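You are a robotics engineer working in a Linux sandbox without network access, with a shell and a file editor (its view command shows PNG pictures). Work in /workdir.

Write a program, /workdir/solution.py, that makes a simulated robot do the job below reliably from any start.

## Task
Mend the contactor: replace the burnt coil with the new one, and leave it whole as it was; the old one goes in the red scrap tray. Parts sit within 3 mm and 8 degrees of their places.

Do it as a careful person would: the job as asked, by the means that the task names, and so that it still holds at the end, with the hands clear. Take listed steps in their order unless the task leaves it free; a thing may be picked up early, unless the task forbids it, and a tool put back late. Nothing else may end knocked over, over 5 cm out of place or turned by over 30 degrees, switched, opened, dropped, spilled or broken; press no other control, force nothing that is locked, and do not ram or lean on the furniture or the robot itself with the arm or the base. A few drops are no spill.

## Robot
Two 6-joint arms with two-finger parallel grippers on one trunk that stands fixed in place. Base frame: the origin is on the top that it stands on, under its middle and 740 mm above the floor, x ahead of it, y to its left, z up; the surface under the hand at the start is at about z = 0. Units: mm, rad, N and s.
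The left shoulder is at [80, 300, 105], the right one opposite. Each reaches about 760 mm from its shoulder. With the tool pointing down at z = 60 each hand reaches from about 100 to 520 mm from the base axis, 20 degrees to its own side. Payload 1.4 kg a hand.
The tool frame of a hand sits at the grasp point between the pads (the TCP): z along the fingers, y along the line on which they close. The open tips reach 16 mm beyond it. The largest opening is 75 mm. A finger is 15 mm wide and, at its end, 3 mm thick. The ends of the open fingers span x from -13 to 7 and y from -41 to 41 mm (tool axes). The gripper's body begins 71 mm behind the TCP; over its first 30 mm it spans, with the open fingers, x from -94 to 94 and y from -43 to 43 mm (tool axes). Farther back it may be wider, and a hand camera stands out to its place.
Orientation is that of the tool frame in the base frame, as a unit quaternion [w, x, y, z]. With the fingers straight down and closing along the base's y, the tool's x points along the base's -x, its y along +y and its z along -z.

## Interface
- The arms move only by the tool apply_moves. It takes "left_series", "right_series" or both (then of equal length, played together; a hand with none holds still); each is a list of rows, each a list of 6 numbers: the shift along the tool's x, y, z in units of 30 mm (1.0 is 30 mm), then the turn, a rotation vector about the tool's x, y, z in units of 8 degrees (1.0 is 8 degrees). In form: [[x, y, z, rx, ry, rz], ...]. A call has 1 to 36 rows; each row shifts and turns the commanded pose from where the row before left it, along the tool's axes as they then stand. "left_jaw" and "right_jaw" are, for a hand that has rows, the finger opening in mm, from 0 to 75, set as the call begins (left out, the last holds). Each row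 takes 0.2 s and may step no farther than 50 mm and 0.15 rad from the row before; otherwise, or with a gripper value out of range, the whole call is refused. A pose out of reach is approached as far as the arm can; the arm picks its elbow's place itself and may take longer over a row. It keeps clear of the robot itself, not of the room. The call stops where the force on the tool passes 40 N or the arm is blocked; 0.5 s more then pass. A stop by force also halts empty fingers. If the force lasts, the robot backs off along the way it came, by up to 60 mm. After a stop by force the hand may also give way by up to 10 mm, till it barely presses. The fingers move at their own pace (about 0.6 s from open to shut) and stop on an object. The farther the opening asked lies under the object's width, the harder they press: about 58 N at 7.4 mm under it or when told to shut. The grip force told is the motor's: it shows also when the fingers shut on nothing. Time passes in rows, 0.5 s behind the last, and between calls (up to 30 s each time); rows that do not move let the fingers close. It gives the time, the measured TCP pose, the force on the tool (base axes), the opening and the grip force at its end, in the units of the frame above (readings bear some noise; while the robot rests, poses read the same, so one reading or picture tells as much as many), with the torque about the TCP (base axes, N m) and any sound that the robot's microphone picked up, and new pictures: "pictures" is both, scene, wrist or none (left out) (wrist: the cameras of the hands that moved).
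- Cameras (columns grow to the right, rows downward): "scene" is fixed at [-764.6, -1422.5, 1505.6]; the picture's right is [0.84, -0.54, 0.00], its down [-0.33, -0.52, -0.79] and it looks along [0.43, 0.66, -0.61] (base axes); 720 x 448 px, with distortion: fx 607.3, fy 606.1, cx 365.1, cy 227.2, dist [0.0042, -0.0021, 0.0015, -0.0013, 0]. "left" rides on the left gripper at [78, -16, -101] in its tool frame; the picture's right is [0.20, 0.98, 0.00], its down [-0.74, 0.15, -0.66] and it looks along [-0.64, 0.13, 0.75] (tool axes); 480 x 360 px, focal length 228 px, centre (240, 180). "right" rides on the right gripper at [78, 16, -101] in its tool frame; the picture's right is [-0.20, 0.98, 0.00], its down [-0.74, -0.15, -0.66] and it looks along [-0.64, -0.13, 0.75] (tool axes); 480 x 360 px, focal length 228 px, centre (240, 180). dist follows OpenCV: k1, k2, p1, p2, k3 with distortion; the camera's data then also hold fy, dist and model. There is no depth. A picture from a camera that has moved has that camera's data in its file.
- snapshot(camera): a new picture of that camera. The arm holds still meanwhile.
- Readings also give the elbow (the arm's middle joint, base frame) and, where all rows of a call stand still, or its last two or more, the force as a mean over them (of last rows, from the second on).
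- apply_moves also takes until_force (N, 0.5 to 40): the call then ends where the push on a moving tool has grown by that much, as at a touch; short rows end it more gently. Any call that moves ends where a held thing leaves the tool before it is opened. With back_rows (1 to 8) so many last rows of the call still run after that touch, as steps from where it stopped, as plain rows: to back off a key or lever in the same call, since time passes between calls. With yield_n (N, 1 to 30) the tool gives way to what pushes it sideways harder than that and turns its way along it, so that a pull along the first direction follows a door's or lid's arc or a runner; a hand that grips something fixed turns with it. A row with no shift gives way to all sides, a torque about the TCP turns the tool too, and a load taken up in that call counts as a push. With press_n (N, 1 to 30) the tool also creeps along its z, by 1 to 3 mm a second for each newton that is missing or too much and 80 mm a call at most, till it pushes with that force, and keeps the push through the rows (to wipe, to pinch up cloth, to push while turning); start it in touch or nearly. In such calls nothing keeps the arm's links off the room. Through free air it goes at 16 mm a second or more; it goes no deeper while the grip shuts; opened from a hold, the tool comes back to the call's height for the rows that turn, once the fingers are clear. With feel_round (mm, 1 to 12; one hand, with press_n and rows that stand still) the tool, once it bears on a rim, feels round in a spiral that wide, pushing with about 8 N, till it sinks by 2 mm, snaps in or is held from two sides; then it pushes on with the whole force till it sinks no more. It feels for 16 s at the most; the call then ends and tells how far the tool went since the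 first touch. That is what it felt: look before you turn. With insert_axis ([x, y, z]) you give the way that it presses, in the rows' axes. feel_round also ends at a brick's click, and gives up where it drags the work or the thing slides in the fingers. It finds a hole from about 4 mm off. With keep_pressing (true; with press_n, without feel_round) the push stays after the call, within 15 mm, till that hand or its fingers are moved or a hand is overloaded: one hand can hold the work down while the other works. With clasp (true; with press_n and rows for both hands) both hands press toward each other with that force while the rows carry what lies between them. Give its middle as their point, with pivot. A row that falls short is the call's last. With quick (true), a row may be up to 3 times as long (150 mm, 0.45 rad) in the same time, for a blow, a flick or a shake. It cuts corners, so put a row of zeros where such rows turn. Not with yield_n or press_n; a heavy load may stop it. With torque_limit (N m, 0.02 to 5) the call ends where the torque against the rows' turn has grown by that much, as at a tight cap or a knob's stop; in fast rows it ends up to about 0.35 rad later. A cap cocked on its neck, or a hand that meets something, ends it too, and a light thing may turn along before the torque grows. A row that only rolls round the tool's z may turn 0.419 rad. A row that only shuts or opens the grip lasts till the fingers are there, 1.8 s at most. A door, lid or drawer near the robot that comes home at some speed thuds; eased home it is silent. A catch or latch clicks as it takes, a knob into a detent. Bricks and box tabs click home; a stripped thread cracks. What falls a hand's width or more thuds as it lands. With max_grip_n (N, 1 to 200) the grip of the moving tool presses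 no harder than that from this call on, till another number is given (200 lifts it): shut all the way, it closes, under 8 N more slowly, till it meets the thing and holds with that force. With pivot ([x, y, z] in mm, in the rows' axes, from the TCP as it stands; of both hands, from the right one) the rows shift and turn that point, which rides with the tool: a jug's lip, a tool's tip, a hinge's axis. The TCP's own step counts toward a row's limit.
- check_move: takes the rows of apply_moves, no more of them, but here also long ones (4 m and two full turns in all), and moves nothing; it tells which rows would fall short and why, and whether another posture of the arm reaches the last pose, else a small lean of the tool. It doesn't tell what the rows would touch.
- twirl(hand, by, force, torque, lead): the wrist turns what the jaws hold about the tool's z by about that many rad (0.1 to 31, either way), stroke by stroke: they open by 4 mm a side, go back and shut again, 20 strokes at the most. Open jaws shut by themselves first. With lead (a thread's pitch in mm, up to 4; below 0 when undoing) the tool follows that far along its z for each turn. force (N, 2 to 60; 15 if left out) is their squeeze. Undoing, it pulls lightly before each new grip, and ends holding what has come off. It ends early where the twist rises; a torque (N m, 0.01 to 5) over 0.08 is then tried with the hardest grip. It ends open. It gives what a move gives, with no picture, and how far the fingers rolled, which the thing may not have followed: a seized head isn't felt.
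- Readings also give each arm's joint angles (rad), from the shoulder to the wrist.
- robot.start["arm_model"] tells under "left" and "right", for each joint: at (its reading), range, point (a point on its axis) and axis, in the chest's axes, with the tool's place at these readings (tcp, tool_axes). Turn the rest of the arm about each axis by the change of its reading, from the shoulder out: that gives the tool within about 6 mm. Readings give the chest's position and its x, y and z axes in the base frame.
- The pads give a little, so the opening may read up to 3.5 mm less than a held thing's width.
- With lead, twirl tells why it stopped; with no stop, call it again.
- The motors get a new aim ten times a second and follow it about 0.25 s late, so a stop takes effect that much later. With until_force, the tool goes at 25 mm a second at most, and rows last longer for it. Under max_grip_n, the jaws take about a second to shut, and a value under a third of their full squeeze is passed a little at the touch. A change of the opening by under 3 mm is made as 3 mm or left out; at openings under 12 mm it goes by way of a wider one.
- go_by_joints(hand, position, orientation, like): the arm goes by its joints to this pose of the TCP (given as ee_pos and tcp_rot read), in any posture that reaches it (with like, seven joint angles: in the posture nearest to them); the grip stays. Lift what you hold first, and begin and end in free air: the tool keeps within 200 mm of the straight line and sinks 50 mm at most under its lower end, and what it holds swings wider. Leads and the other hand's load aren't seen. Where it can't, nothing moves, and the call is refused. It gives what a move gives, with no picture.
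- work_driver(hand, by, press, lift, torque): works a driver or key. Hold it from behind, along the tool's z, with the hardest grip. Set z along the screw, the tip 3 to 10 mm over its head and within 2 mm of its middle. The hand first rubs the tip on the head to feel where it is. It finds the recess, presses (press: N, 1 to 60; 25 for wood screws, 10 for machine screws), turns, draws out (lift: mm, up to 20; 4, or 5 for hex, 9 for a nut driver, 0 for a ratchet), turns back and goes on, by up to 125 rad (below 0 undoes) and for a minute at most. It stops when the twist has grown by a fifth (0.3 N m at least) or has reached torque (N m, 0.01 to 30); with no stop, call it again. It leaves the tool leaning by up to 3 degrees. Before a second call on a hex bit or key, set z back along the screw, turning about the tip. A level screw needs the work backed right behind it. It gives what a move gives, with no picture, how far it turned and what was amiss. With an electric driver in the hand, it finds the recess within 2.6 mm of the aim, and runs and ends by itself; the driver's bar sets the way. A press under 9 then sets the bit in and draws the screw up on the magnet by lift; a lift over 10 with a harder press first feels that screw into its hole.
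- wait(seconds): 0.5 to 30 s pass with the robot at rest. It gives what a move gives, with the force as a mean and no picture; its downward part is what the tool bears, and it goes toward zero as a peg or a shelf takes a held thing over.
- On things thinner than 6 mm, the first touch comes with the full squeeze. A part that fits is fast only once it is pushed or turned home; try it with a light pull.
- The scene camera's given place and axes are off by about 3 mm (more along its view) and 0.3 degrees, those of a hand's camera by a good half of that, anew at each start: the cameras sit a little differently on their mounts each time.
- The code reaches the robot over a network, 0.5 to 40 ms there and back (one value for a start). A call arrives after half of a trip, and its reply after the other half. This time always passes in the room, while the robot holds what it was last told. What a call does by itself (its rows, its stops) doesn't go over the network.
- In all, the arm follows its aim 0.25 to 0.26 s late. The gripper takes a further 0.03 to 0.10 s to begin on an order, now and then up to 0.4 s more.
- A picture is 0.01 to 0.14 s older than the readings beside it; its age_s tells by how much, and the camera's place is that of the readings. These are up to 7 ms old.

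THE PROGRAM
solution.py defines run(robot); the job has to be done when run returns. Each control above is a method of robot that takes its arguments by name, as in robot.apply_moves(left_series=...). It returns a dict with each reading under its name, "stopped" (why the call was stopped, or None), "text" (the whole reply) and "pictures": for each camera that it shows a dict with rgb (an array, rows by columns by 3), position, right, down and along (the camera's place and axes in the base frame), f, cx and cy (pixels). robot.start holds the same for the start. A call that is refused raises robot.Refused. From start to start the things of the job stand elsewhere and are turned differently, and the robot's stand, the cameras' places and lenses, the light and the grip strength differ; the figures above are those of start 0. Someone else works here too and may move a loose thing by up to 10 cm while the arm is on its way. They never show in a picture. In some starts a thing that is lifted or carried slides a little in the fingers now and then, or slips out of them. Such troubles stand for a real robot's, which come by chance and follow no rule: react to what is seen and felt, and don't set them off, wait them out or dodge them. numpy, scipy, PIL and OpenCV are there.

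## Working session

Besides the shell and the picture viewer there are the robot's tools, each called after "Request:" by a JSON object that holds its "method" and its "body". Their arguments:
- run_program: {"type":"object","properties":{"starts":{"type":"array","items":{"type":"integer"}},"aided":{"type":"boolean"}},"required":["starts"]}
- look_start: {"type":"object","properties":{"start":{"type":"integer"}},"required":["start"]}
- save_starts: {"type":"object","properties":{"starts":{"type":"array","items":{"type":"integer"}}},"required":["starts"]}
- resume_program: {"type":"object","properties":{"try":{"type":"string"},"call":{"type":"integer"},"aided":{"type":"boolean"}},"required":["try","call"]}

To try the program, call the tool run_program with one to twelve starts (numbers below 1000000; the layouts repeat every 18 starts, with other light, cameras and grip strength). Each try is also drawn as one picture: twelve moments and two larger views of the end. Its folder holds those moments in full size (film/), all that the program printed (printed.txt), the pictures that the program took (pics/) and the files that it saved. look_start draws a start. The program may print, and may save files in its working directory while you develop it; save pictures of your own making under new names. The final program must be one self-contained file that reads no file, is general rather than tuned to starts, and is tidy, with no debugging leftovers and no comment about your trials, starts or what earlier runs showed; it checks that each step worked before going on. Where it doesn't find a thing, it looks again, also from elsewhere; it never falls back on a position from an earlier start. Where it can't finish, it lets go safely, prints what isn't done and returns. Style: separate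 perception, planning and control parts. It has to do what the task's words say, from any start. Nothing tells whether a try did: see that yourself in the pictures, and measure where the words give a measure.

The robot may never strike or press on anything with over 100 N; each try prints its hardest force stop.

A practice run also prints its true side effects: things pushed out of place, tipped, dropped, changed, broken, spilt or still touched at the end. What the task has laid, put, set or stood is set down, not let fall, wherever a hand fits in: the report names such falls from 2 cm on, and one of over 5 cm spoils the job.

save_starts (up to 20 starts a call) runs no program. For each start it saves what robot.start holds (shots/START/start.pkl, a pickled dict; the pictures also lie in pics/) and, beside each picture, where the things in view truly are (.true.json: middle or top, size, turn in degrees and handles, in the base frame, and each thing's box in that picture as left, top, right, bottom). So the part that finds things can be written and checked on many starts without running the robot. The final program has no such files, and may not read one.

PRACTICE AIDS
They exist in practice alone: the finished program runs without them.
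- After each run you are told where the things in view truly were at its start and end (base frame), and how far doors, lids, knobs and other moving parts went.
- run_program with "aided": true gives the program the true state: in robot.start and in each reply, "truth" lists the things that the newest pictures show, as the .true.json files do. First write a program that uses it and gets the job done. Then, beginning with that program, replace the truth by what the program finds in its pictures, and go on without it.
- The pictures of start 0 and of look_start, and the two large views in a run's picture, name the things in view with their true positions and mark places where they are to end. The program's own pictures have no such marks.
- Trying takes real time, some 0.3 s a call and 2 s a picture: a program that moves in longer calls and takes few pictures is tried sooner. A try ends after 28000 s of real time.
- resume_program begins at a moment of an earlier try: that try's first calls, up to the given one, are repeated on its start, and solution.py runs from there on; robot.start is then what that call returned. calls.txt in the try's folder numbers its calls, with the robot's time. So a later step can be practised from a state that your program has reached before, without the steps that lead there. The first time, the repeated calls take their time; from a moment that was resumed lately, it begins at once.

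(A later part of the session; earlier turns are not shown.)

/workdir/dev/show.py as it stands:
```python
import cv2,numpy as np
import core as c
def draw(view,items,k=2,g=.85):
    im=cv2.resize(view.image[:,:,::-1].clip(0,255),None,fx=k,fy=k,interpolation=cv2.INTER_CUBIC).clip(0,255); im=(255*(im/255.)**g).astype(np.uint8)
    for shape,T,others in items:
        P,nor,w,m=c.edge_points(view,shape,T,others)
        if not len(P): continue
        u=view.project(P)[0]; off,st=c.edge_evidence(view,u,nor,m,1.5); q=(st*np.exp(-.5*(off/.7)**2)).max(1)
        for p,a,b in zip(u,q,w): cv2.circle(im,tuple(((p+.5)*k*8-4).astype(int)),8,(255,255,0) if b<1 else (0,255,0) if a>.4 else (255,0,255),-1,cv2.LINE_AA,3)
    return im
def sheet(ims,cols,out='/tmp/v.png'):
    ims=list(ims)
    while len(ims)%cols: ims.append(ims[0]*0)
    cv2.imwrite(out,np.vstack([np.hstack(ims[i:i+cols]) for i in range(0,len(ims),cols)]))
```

View /tmp/v.png

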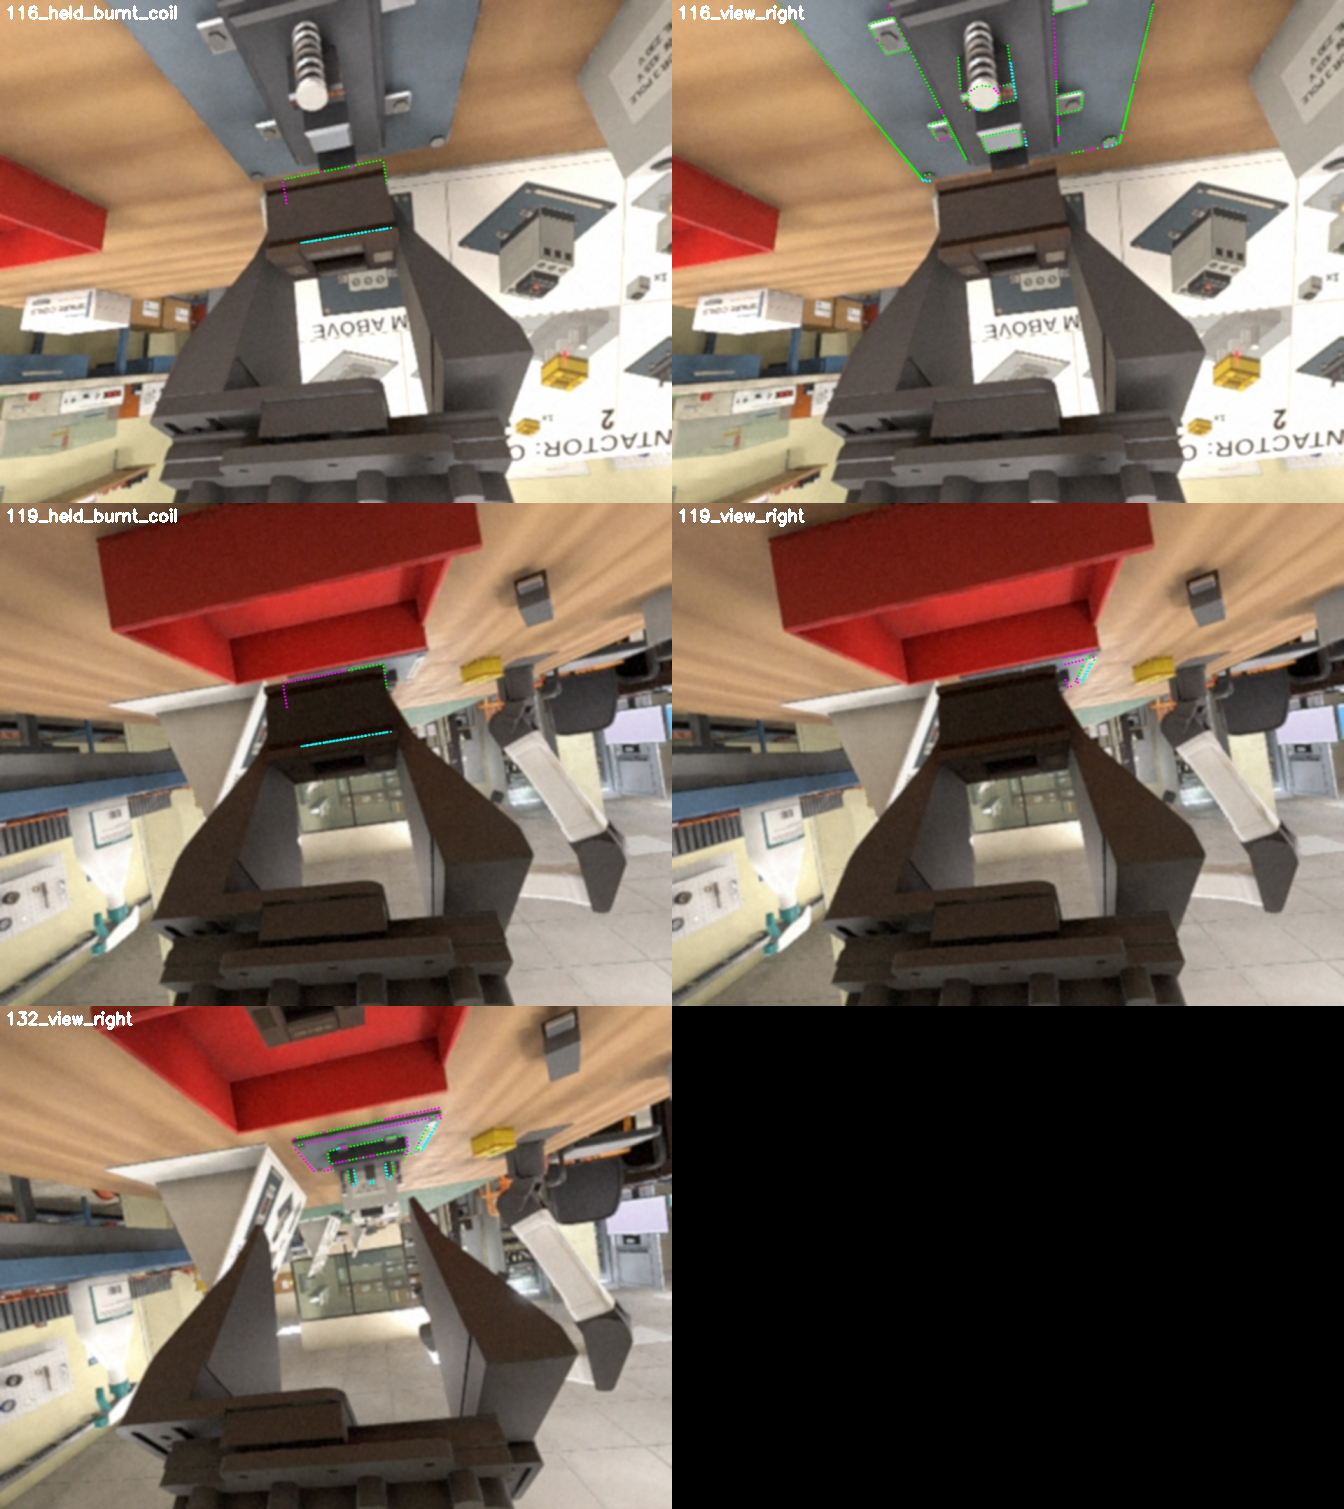

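```bash
cd /workdir/runs; grep "SLID" 02[3-9]*/log.txt 03*/log.txt | sed 's/log.txt:\[ */ /; s/ t *[0-9.]*\] *held//; s/rel \[[^]]*\] \[[^]]*\]//' | cut -c1-170; cat ../dev/heldcheck.py; cat ../dev/vw.py; grep -n "held" ../dev/hooks.py
```

```text
023_start0/ 130 new coil TrueSLID q 0.45 n 171 change [ 0.33 10.38 -0.17] [ 2.57  0.43 -3.73]  ERR [ 2.5 -0.4 -4. ] yaw 0.4
023_start0/ 299 new coil TrueSLID q 0.87 n 174 change [-0.07 -0.04 -0.1 ] [-0.38  0.02  0.11]  ERR [ 1.2  0.1 -0.8] yaw -0.2
023_start10/ 76 armature TrueSLID q 0.57 n 104 change [-0.1   1.44  0.41] [ 1.81 -1.45  0.24]  ERR [-2.  -5.9 -3.5] yaw -0.1
023_start14/ 132 burnt coil TrueSLID q 0.17 n 202 change [ 1.51  1.44 -0.17] [  0.06   0.88 -22.93]  ERR [-3.5 -2.1 -0.9] yaw 0.1
023_start14/ 160 new coil TrueSLID q 0.64 n 194 change [ 1.6  -2.67  0.08] [ 0.02  0.98 -0.6 ]  ERR [-0.1 -0.8  1.4] yaw 0.2
023_start4/ 30 cover TrueSLID q 0.30 n 506 change [-2.81 -4.7   0.09] [ 2.51  1.43 -4.85]  ERR [ 0.8  8.7 -0.7] yaw 0.5
024_start11/ 152 burnt coil TrueSLID q 0.51 n 205 change [ 0.25 -7.05 -0.11] [ 1.57 -0.02 -2.47]  ERR [ 1.1 -2.1  1.4] yaw -0.1
024_start12/ 130 new coil TrueSLID q 0.26 n 299 change [ 0.33 -1.65  0.09] [  1.94  -0.39 -11.99]  ERR [-0.3  0.9  0.4] yaw -0.7
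024_start13/ 116 new coil TrueSLID q 0.60 n 258 change [-0.18 -4.   -0.02] [ 0.67 -1.08 -1.16]  ERR [0.1 0.  0.5] yaw 0.3
024_start13/ 143 armature TrueSLID q 0.50 n 103 change [-0.04 -4.21  0.36] [-0.63 -1.19 -1.35]  ERR [ 0.1  0.3 -0.3] yaw 0.9
024_start2/ 348 contact carrier TrueSLID q 0.56 n 299 change [-0.3   3.34  0.39] [ 0.59  0.1  -0.34]  ERR [-0.2 -0.4 -0.8] yaw -0.8
024_start2/ 713 cover TrueSLID q 0.54 n 525 change [1.2  3.69 0.47] [-0.65  0.73  1.58]  ERR [1.1 0.2 0.1] yaw 0.3
024_start2/ 751 cover TrueSLID q 0.56 n 546 change [ 0.2   3.11 -0.01] [-1.39  0.48  1.52]  ERR [-0.3  0.2 -0. ] yaw -0.6
024_start2/ 813 cover TrueSLID q 0.57 n 502 change [-0.2   4.29 -2.96] [-2.06 -0.65  2.77]  ERR [-0.5 -1.3  1.1] yaw -2.4
025_start0/ 114 burnt coil TrueSLID q 0.49 n 206 change [4.57 0.16 0.04] [ 0.2   0.79 -1.18]  ERR [ 1.7  1.2 -0.3] yaw 0.4
025_start15/ 212 armature TrueSLID q 0.67 n 138 change [-0.24  6.92  0.12] [-0.78  1.27 -3.95]  ERR [-0.1  0.6 -2.3] yaw -0.5
025_start15/ 304 cover TrueSLID q 0.23 n 539 change [ 0.02 -6.78 -0.46] [  1.08   0.27 -28.19]  ERR [14.3  0.9  3.8] yaw -0.4
025_start20/ 33 cover TrueSLID q 0.46 n 522 change [ 0.01 -3.11 -0.01] [ 0.86  0.71 -5.17]  ERR [-0.4  0.1 -0.9] yaw -0.1
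025_start20/ 59 contact carrier TrueSLID q 0.61 n 278 change [ 2.26 -4.18 -0.28] [ 0.15  0.21 -2.59]  ERR [-3.7  4.5 -2.5] yaw -0.3
025_start25/ 225 contact carrier TrueSLID q 0.63 n 278 change [-0.02 -1.11  0.29] [ 0.58 -0.02 -0.3 ]  ERR [ 0.6 -0.2 -1.1] yaw 0.1
025_start29/ 39 cover TrueSLID q 0.28 n 502 change [ 0.08 -0.1  -0.04] [  0.52  -1.42 -12.6 ]  ERR [ 0.7 -0.2 -1.8] yaw -0.2
025_start29/ 41 cover TrueSLID q 0.61 n 482 change [-3.34 -1.89  0.02] [ 0.5  -0.96 -4.09]  ERR [-9.2 -7.  -2.8] yaw 0.2
025_start29/ 140 new coil TrueSLID q 0.26 n 297 change [-0.01 -0.63  0.52] [  0.51  -0.45 -22.15]  ERR [-0.2  0.   0.4] yaw -0.0
025_start29/ 175 armature TrueSLID q 0.71 n 101 change [-0.03 -0.78  0.03] [ 0.41 -0.1  -0.16]  ERR [ 0.7  0.1 -0.1] yaw 0.3
025_start29/ 231 cover TrueSLID q 0.70 n 492 change [-0.13 -2.58  0.01] [ 1.45 -0.12 -6.91]  ERR [1.3 1.3 0.9] yaw 0.8
025_start32/ 373 cover TrueSLID q 0.65 n 495 change [ 1.42 -1.49 -0.13] [ 0.06  0.59 -4.66]  ERR [ 1.7  1.3 -0.1] yaw -0.1
025_start6/ 250 armature TrueSLID q 0.55 n 106 change [ 0.02 -4.03  0.2 ] [-0.89 -0.81 -2.78]  ERR [ 0.1 -0.4 -0.1] yaw -0.1
025_start6/ 342 cover TrueSLID q 0.42 n 552 change [ 0.57  8.33 -0.4 ] [-1.96  0.18  1.41]  ERR [-1.5  0.1  0.3] yaw 0.5
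026_start19/ 38 cover TrueSLID q 0.60 n 577 change [-0.01 -0.04  0.  ] [ 0.06  0.   -0.02]  ERR [-0.1 -4.8  1.8] yaw 0.1
026_start19/ 128 cover TrueSLID q 0.76 n 292 change [ 0.44 -4.06 -0.24] [-0.52  0.18 -3.42]  ERR [-0.7  1.1  2.8] yaw -2.5
026_start19/ 182 cover TrueSLID q 0.79 n 176 change [-4.13 -2.42 -0.  ] [ 1.95 -3.33 -0.06]  ERR [1.5 1.5 2.5] yaw 0.3
026_start19/ 386 cover TrueSLID q 0.62 n 519 change [ 0.35 -1.17 -0.15] [ 0.09 -0.01 -4.61]  ERR [ 0.5 -0.5 -0.2] yaw -0.2
026_start22/ 34 cover TrueSLID q 0.53 n 504 change [-0.44 -2.37 -0.37] [ 0.32 -0.19  0.14]  ERR [ 0.4 -0.1  0.1] yaw -0.5
026_start22/ 208 armature TrueSLID q 0.32 n 142 change [-16.21 -14.43   0.13] [ 3.58 -3.8  -1.93]  ERR [ 0.8 -3.  -3.4] yaw -0.3
026_start22/ 314 armature TrueSLID q 0.55 n 109 change [ 0.03 -0.35  0.14] [ 1.93 -0.84  1.01]  ERR [ 3.8 -1.3  1. ] yaw -0.0
026_start22/ 421 armature TrueSLID q 0.48 n 103 change [-4.11  2.35 -0.03] [-0.12  0.04 -3.86]  ERR [ 3.5  1.5 -4.3] yaw -0.2
026_start22/ 474 armature TrueSLID q 0.48 n 98 change [-0.15  3.95  0.23] [ 0.83 -0.36  0.61]  ERR [ 5.1 -1.  -2.5] yaw 0.4
026_start22/ 495 armature TrueSLID q 0.46 n 99 change [-0.04  1.45  0.06] [ 0.54 -0.11 -0.13]  ERR [ 6.  -1.  -2.8] yaw 0.5
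026_start22/ 513 armature TrueSLID q 0.44 n 99 change [ 0.05 11.31 -0.18] [-3.52  0.48 -2.45]  ERR [ 4.1 -1.1 -4.9] yaw 0.3
026_start22/ 748 cover TrueSLID q 0.28 n 518 change [ 0.18 10.68 -0.89] [-1.95  0.27  1.73]  ERR [-1.3 -1.   1.3] yaw 0.4
026_start27/ 36 cover TrueSLID q 0.18 n 560 change [ 0.1  -0.14  3.19] [-11.74  -0.91 -33.62]  ERR [-2.1  3.6 -1. ] yaw 0.1
026_start31/ 142 armature TrueSLID q 0.40 n 167 change [-13.15  11.76   0.15] [-0.92  0.45  1.48]  ERR [-0.3 -0.3 -0.1] yaw 0.1
026_start31/ 231 armature TrueSLID q 0.63 n 104 change [0.07 1.37 0.02] [-1.53 -0.31  1.33]  ERR [ 0.6 -0.4  0.1] yaw 0.1
026_start31/ 675 armature TrueSLID q 0.60 n 106 change [ 0.18  1.15 -0.01] [-2.28 -0.43  1.72]  ERR [0.6 0.1 0.3] yaw 0.3
026_start34/ 314 burnt coil TrueSLID q 0.27 n 117 change [-7.09  4.88 -1.21] [  8.88   4.93 -20.75]  ERR [ 6.1 -0.7 -5.1] yaw 0.4
026_start36/ 116 burnt coil TrueSLID q 0.50 n 208 change [4.1  0.14 0.19] [ 0.41  0.25 -3.37]  ERR [ 1.2  2.7 -1.1] yaw 0.8
026_start36/ 187 armature TrueSLID q 0.63 n 105 change [-0.25 -4.24  0.35] [ 1.07  0.71 -3.3 ]  ERR [ 2.1  0.5 -2.2] yaw 0.7
026_start43/ 249 armature TrueSLID q 0.27 n 149 change [  8.44 -14.5    0.47] [ 3.89  1.42 -4.72]  ERR [ 4.9  1.8 -2.1] yaw 1.5
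026_start43/ 319 armature TrueSLID q 0.66 n 107 change [-0.01  2.27 -0.5 ] [-0.57 -0.24  0.57]  ERR [-2.6 -0.5 -2.3] yaw -0.4
027_start54/ 180 armature TrueSLID q 0.89 n 85 change [0.07 2.48 0.16] [ 0.29 -0.47  0.16]  ERR [ -1.8 -12.3   4.7] yaw -1.4
027_start55/ 89 armature TrueSLID q 0.59 n 103 change [ 0.3  -1.08 -0.36] [ 0.2  -1.   -2.07]  ERR [ 1.6 -1.1 -1.7] yaw -0.4
027_start58/ 255 new coil TrueSLID q 0.23 n 290 change [-1.49  1.57 -0.24] [ -3.18  -4.17 -21.19]  ERR [ -2.   -1.1 -19.6] yaw -0.2
027_start58/ 403 cover TrueSLID q 0.34 n 507 change [ 0.38 10.83 -0.56] [-2.32  0.21  1.42]  ERR [-1.6 -0.4  1.3] yaw 0.5
027_start59/ 280 cover TrueSLID q 0.23 n 536 change [0.01 0.2  0.72] [ -2.88  -1.22 -18.75]  ERR [2.8 0.1 3.9] yaw -0.0
027_start65/ 300 cover TrueSLID q 0.45 n 575 change [ 0.34 10.28  0.35] [-0.5  -0.11  1.68]  ERR [-4.2  1.  -0.6] yaw 0.2
027_start68/ 86 cover TrueSLID q 0.70 n 173 change [0.13 0.1  0.72] [ 0.66 -0.86 -0.11]  ERR [2.4 5.2 1.3] yaw -24.4
027_start70/ 86 contact carrier TrueSLID q 0.10 n 220 change [-1.14 -1.49 -1.63] [ 23.91   4.89 -23.07]  ERR [ 20.   -0.8 -27.4] yaw -0.9
027_start70/ 89 contact carrier TrueSLID q 0.40 n 155 change [ -6.37 -12.82   0.38] [ 11.12  -3.28 -25.68]  ERR [ 23.  -14.6 -56.6] yaw 33.7
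027_start70/ 116 contact carrier TrueSLID q 0.44 n 155 change [ 6.24 11.    0.47] [ 2.76 -2.03  2.28]  ERR [ -3.9   6.3 -56.8] yaw 4.9
027_start70/ 426 cover TrueSLID q 0.10 n 329 change [ 1.08 -0.21  0.22] [ -0.29 -18.06 -11.08]  ERR [-4.1 23.  -4.1] yaw 9.6
027_start71/ 192 new coil TrueSLID q 0.57 n 309 change [ 3.08 -3.28 -0.06] [ 0.12  0.6  -1.86]  ERR [0.1 0.1 0.2] yaw 0.2
027_start71/ 280 cover TrueSLID q 0.17 n 560 change [-0.1   0.48  0.59] [ -4.96   1.56 -24.78]  ERR [-1.2  1.6 -1.7] yaw -0.1
028_start73/ 35 cover TrueSLID q 0.62 n 527 change [-0.05 -3.3  -0.11] [ 0.88  1.14 -5.43]  ERR [ 2.2  0.6 -0.9] yaw -0.1
028_start73/ 133 armature TrueSLID q 0.43 n 163 change [ 7.42 -4.11 -0.42] [ 0.04 -0.45  2.25]  ERR [0.8 1.1 0.5] yaw -2.1
028_start73/ 242 armature TrueSLID q 0.61 n 100 change [ 0.01 -2.61  0.1 ] [-0.3  -0.14 -2.91]  ERR [ 0.3 -0.1  0.5] yaw 0.0
028_start74/ 34 cover TrueSLID q 0.31 n 541 change [-0.29  0.16  0.  ] [  1.22  -1.9  -20.65]  ERR [ 1.6  0.4 -1.6] yaw 0.1
028_start74/ 240 cover TrueSLID q 0.33 n 564 change [ 0.36 -1.23  0.57] [ 6.98 -2.    0.81]  ERR [ 1.3 -0.4 -2.3] yaw 0.2
028_start75/ 261 cover TrueSLID q 0.19 n 536 change [0.78 0.45 0.01] [-11.33  -1.25  -1.79]  ERR [-0.1  0.4 -2. ] yaw 0.0
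028_start76/ 39 cover TrueSLID q 0.53 n 528 change [-0.04 -0.08  0.02] [-0.07  0.03  0.1 ]  ERR [ 0.6  6.4 -1.4] yaw 0.5
028_start76/ 124 armature TrueSLID q 0.41 n 169 change [ 8.82 -4.87  0.15] [-0.37  0.95  1.57]  ERR [ 2.5  3.3 -2.3] yaw -1.7
028_start76/ 207 new coil TrueSLID q 0.26 n 323 change [ 0.93 -0.75  0.98] [  5.93   7.64 -22.98]  ERR [ 8.  -0.7 -8.2] yaw 0.3
028_start76/ 829 cover TrueSLID q 0.39 n 493 change [ 0.3  10.52 -1.02] [-2.06  0.19  1.53]  ERR [-1.5 -0.5  0.8] yaw 0.3
028_start76/ 859 cover TrueSLID q 0.39 n 503 change [-0.5  10.79 -1.07] [-2.3  -0.07  2.  ]  ERR [-2.8 -1.8  1.4] yaw 0.1
028_start76/ 893 cover TrueSLID q 0.24 n 369 change [-0.64 13.04 -0.84] [-2.32  0.05  2.27]  ERR [-1.9 -1.1  0.7] yaw 0.0
028_start76/ 1258 cover TrueSLID q 0.73 n 310 change [-0.73  0.67  0.23] [-0.5  -0.42 -0.2 ]  ERR [-0.6 -0.4 -2.9] yaw 9.7
028_start76/ 1330 cover TrueSLID q 0.62 n 478 change [-0.05 -1.68 -0.23] [ 0.74  0.17 -3.04]  ERR [1.7 3.  3.1] yaw 0.2
028_start76/ 1387 cover TrueSLID q 0.40 n 437 change [ 0.48  8.9  -0.86] [-2.42  0.23  1.09]  ERR [-1.7 -0.4  1. ] yaw -0.1
028_start76/ 1421 cover TrueSLID q 0.31 n 505 change [-0.68 12.87 -1.11] [-3.59 -0.27  1.6 ]  ERR [-2.2 -0.5  0.7] yaw -0.6
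028_start76/ 1454 cover TrueSLID q 0.33 n 453 change [-0.41 10.57 -0.52] [-3.   -0.04  1.57]  ERR [-3.6 -1.   1.2] yaw 0.3
028_start76/ 1486 cover TrueSLID q 0.58 n 330 change [-0.43  7.28 -0.15] [-1.87  0.11  1.08]  ERR [-1.6 -1.4  0.8] yaw -0.8
028_start76/ 1616 cover TrueSLID q 0.59 n 494 change [ 0.18 -1.01 -0.04] [ 0.15  0.07 -2.98]  ERR [-0.2 -0.4 -0. ] yaw -0.5
028_start76/ 1649 cover TrueSLID q 0.39 n 463 change [ 0.57  9.51 -0.69] [-2.57  0.21  1.09]  ERR [-2.3 -1.   0.8] yaw 0.1
028_start76/ 1681 cover TrueSLID q 0.61 n 501 change [-0.36 10.45 -0.8 ] [-3.09 -0.11  1.46]  ERR [-2.8 -1.2  1.3] yaw -0.2
028_start76/ 1714 cover TrueSLID q 0.22 n 491 change [-0.48 12.19 -0.83] [-3.41 -0.06  1.63]  ERR [-3.4 -1.2  1.1] yaw 0.1
028_start76/ 1746 cover TrueSLID q 0.60 n 319 change [-0.43  6.03 -0.23] [-1.47  0.14  0.83]  ERR [-1.  -0.5  0.5] yaw -0.6
028_start76/ 1756 cover TrueSLID q 0.68 n 339 change [ 0.11 -2.11  0.28] [ 0.47 -0.12 -3.92]  ERR [-2.1 -1.8 -0.6] yaw -1.0
028_start76/ 1785 cover TrueSLID q 0.57 n 337 change [-0.15  4.09 -0.31] [-1.3   0.1   0.53]  ERR [ 0.4 -1.7  1. ] yaw 0.0
028_start76/ 1793 cover TrueSLID q 0.68 n 348 change [ 0.06 -1.92  0.33] [ 0.59 -0.37 -3.96]  ERR [ 2.2 -0.4  0.2] yaw -0.1
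028_start76/ 1870 cover TrueSLID q 0.32 n 520 change [ 0.38 -1.65 -0.04] [ 0.29 -0.03 -6.09]  ERR [-1.   0.   3.5] yaw -0.5
028_start76/ 1917 cover TrueSLID q 0.29 n 502 change [ 0.31 10.36 -0.55] [-3.17  0.2   1.09]  ERR [-1.6 -0.9  0.9] yaw -0.1
028_start76/ 1951 cover TrueSLID q 0.22 n 469 change [-0.66 13.13 -1.03] [-4.02 -0.21  1.31]  ERR [-2.4 -1.1  1.3] yaw 0.3
028_start76/ 1989 cover TrueSLID q 0.27 n 426 change [-0.58 12.21 -0.67] [-3.73 -0.21  1.29]  ERR [-2.3 -2.   2.2] yaw 0.0
028_start76/ 2071 cover TrueSLID q 0.55 n 361 change [-0.03  0.49  0.  ] [ 0.15  0.04 -0.2 ]  ERR [-2.3 -0.7  2.1] yaw -0.2
028_start76/ 2150 cover TrueSLID q 0.32 n 500 change [ 0.15 -1.71 -0.28] [ 0.39  0.03 -4.85]  ERR [1.2 0.9 2.8] yaw 0.1
028_start76/ 2201 cover TrueSLID q 0.62 n 440 change [ 0.66  8.62 -0.64] [-2.54  0.25  0.94]  ERR [-1.4 -0.2  0.9] yaw 0.2
028_start76/ 2233 cover TrueSLID q 0.26 n 469 change [-0.67 12.19 -1.05] [-3.4  -0.18  1.12]  ERR [-2.7 -0.8  0.6] yaw 0.3
028_start76/ 2269 cover TrueSLID q 0.24 n 490 change [-0.78 12.29 -0.72] [-3.67 -0.2   1.4 ]  ERR [-3.2 -1.1  1.6] yaw -0.1
028_start78/ 321 cover TrueSLID q 0.61 n 523 change [-0.03 -1.15 -0.04] [ 0.11 -0.02 -4.15]  ERR [ 0.7 -0.  -1.5] yaw 0.2
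028_start84/ 247 armature TrueSLID q 0.72 n 105 change [-0.12 -2.85  0.04] [ 0.45  0.   -2.81]  ERR [-0.5  0.6 -0. ] yaw -0.7
028_start86/ 83 armature TrueSLID q 0.76 n 101 change [-0.01 -1.24 -0.13] [ 2.05 -0.4  -2.49]  ERR [ 4.9 -2.9 -3.4] yaw 0.7
028_start87/ 30 cover TrueSLID q 0.59 n 467 change [-1.55 -0.85 -0.14] [-0.03 -0.02 -3.36]  ERR [-6.4 -0.8  1.7] yaw -0.1
032_start101/ 150 burnt coil TrueSLID q 0.66 n 213 change [-4.26 -0.15 -0.07] [-0.79 -0.36 -2.31]  ERR [-1.8  0.8  0.8] yaw -0.4
032_start101/ 176 new coil TrueSLID q 0.27 n 314 change [ 0.2  -0.24  0.09] [  0.63   0.11 -25.06]  ERR [1.5 0.6 2.2] yaw 0.1
032_start101/ 282 cover TrueSLID q 0.61 n 524 change [-0.05 -0.08 -0.04] [ 0.08 -0.04  0.02]  ERR [-0.4 -0.  -0.9] yaw 0.0
032_start88/ 30 cover TrueSLID q 0.25 n 532 change [ 0.82 -0.63  0.22] [  1.16  -0.35 -12.34]  ERR [ 0.9  0.5 -1.4] yaw 0.2
032_start88/ 107 burnt coil TrueSLID q 0.34 n 213 change [ 0.45 -0.12  0.04] [  2.05  -0.19 -21.3 ]  ERR [ 0.5 -0.1  0.2] yaw -0.0
032_start91/ 463 contact carrier TrueSLID q 0.70 n 248 change [-0.1   7.24 -0.19] [0.87 0.05 0.21]  ERR [ 0.7  0.1 -0.8] yaw -0.7
032_start91/ 487 contact carrier TrueSLID q 0.30 n 239 change [-0.05 12.93 -0.02] [1.34 0.17 0.58]  ERR [-0.3 -0.1 -1.2] yaw 0.1
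032_start93/ 88 armature TrueSLID q 0.74 n 97 change [ 1.2  -0.68 -0.03] [ 0.88  3.6  -2.82]  ERR [-0.2  6.1 -4.1] yaw 0.4
032_start94/ 35 cover TrueSLID q 0.35 n 520 change [-0.6  -3.42 -0.68] [-0.29  0.7  -0.88]  ERR [ 1.2 -1.4  0.2] yaw 0.3
032_start94/ 168 armature TrueSLID q 0.54 n 94 change [ 1.8  -1.13  0.12] [ 2.66  1.73 -2.36]  ERR [ 3.2  2.1 -2.9] yaw 0.1
032_start95/ 35 cover TrueSLID q 0.53 n 520 change [ 1.75 -1.12  0.02] [ 0.17  0.2  -6.21]  ERR [-0.2  3.   6.6] yaw 0.4
032_start95/ 181 armature TrueSLID q 0.63 n 107 change [ 0.53 -3.08 -0.22] [ 0.07 -0.27  0.59]  ERR [ 0.5 -0.6 -1.1] yaw -1.2
032_start96/ 64 contact carrier TrueSLID q 0.67 n 277 change [-3.62 -2.31 -0.07] [-0.55 -0.01 -4.15]  ERR [ 0.1 -1.  -2.1] yaw -0.3
032_start96/ 147 new coil TrueSLID q 0.53 n 297 change [-0.1  -4.09 -0.12] [-0.03 -0.1  -0.35]  ERR [ 0.2 -0.2  0.3] yaw 0.2
032_start96/ 175 armature TrueSLID q 0.60 n 101 change [-0.11 -2.83  0.07] [-0.05  0.06 -3.16]  ERR [ 0.4 -0.3 -0.5] yaw 0.7
032_start97/ 42 cover TrueSLID q 0.64 n 530 change [-1.69 -0.99 -0.1 ] [ 0.19 -0.45 -4.25]  ERR [0.8 1.4 0.1] yaw -0.6
032_start97/ 263 armature TrueSLID q 0.58 n 101 change [ 0.01 -3.09  0.04] [ 0.65  0.36 -2.79]  ERR [ 1.6  0.4 -0.9] yaw 0.4
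032_start97/ 327 cover TrueSLID q 0.26 n 541 change [ 0.01 -0.35  0.36] [ -1.94   1.12 -28.35]  ERR [-0.4  2.4 -0.1] yaw 0.3
033_start109/ 84 armature TrueSLID q 0.44 n 98 change [-0.25 -2.08 -0.4 ] [ -0.13  -0.34 -14.03]  ERR [ 0.3 -0.5  0.9] yaw -0.5
033_start110/ 116 burnt coil TrueSLID q 0.45 n 210 change [-0.42 22.54  0.05] [ 25.7   -0.91 -20.32]  ERR [ 25.3   2.1 -22. ] yaw 1.2
033_start112/ 37 cover TrueSLID q 0.66 n 541 change [-0.01 -0.12 -0.01] [-0.08  0.03  0.08]  ERR [0.1 9.7 0.3] yaw 0.4
033_start112/ 149 new coil TrueSLID q 0.38 n 316 change [-0.08  0.3   0.31] [ 1.52  1.21 -7.38]  ERR [  9.3  -0.7 -10.2] yaw -0.0
033_start112/ 255 cover TrueSLID q 0.66 n 529 change [-0.17 -0.95 -0.1 ] [ 0.13  0.06 -3.1 ]  ERR [-0.  -0.4  0.3] yaw -0.4
033_start115/ 87 armature TrueSLID q 0.63 n 120 change [-0.63  1.17  0.88] [-1.1   3.11  1.89]  ERR [-0.8  0.7  1.5] yaw 0.8
033_start119/ 219 armature TrueSLID q 0.50 n 164 change [-7.21 -1.75  0.29] [-0.33  0.83  2.57]  ERR [-3.4  6.1  7.7] yaw 0.6
033_start119/ 300 armature TrueSLID q 0.70 n 100 change [-0.14 -0.33 -0.06] [ 0.16 -0.17 -0.04]  ERR [-2.1  0.6  1.6] yaw 0.1
033_start122/ 89 armature TrueSLID q 0.68 n 100 change [-0.04 -1.96  0.2 ] [-0.29 -0.4  -1.25]  ERR [ 2.9 -0.6 -0.6] yaw 0.0
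"""heldcheck.py run call: redo measure_held from the gripped pose"""
from vw import *
np.set_printoptions(precision=1,suppress=True,linewidth=200)
import show
def redo(f,draw=None):
    v,w,hs,truth=load(f); d=pickle.load(open(f,'rb')); h=hand(hs,v.side)
    if not h.load: return
    h.gripped_at=d['gripped'][v.side]; g0=h.gripped_at
    class H: 
        held_pose=property(lambda s:s.pose@s.load_pose)
    hh=H(); vars(hh).update(vars(h)); eyes=c.Eyes(None,w,{})
    before=hh.held_pose; seen=[]
    tr,ft=c.track,c.fit
    def track(*a,**k):
        m=tr(*a,**k); seen.append(m); return m
    c.track=track
    r=eyes.measure_held(hh,v); c.track=tr
    sh=c.SHAPES[h.load]; tw=c.twist_between(before,hh.held_pose,c.apply(before,sh.centre)); R=hh.pose[:3,:3]
    t=truth.get(NAMES.get(h.load,h.load)); e=''
    if t and d['C'] is not None:
        e=c.apply(c.inv(w.calibration.contactor)@hh.held_pose,sh.centre)-c.apply(c.inv(d['C']),np.array(t['centre'])); e=f'err {e} tilt {np.degrees(c.slant(hh.held_pose)):.1f} true {t.get("tilt")}'
    print(f.split('runs/')[1],h.load,r,'SLID' if hh.gripped_at is not g0 else '',[f'{m.quality:.2f}/{m.support:.0f}' for m in seen],np.degrees(tw[:3]@R),tw[3:]@R,e)
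    if draw is not None:
        v.blockers=[b for b in v.blockers if b.shape is not sh]; draw.append(show.draw(v,[(sh,hh.held_pose,w.bodies())],2))
if __name__=='__main__':
    ims=[]
    for a in sys.argv[1:]:
        run,n=a.split(':')
        for f in glob.glob(f'/workdir/runs/{run}/vw/{int(n):03d}_*'): redo(f,ims)
    while len(ims)%2: ims.append(ims[0]*0)
    cv2.imwrite('/tmp/v.png',np.vstack([np.hstack(ims[i:i+2]) for i in range(0,len(ims),2)]))
"""load saved views"""
import sys,pickle,glob,types; sys.path.insert(0,'/workdir/dev')
import numpy as np, cv2, core as c
NAMES={'cover':'contactor cover','armature':'steel armature','scrap tray':'red scrap tray','leaflet':'contactor leaflet'}
def load(f):
    d=pickle.load(open(f,'rb')); pic=dict(d['pic']); pic['rgb']=cv2.imdecode(pic.pop('png'),1)
    bl=[]
    for planes,mats,T,slack,names in d['blockers']:
        sh=c.SHAPES[names[0]] if names else types.SimpleNamespace(planes=planes,materials=mats)
        bl.append(c.Body(sh,T,slack))
    v=c.View(pic,d['camera'],bl,d['doubt']); v.anchored=d['anchored']; v.side=f.split('_')[-1][:-4]
    w=d['world']
    for k,val in vars(c.World()).items():
        if not hasattr(w,k): setattr(w,k,val)
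    return v,w,d['hands'],d['truth']
def hand(hs,side):
    T,op,load,lp=hs[side]; return types.SimpleNamespace(pose=T,opening=op,load=load,load_pose=lp,side=side)
32:_held=c.Eyes.measure_held
33:def measure_held(self,hand,view):
34:    before=hand.held_pose; g0=hand.gripped_at; r=_held(self,hand,view); shape=c.SHAPES[hand.load]
35:    _,_,_,m,others=S.last; T=hand.held_pose; slid='SLID' if hand.gripped_at is not g0 else ''; tw=c.twist_between(before,T,c.apply(before,shape.centre))
37:    log(f'held {hand.load} {r}{slid} q {m.quality:.2f} n {m.support:.0f} change {np.degrees(tw[:3])} {tw[3:]} rel {rel[:3,3]} {np.degrees(c.rotvec(rel[:3,:3]))}',err(hand.load,T))
39:    overlay('held_'+hand.load,view,[(shape,T,others)]); view.blockers=keep
41:c.Eyes.measure_held=measure_held
117:                log('INJECT drop',self.load,desc(self.held_pose))
```

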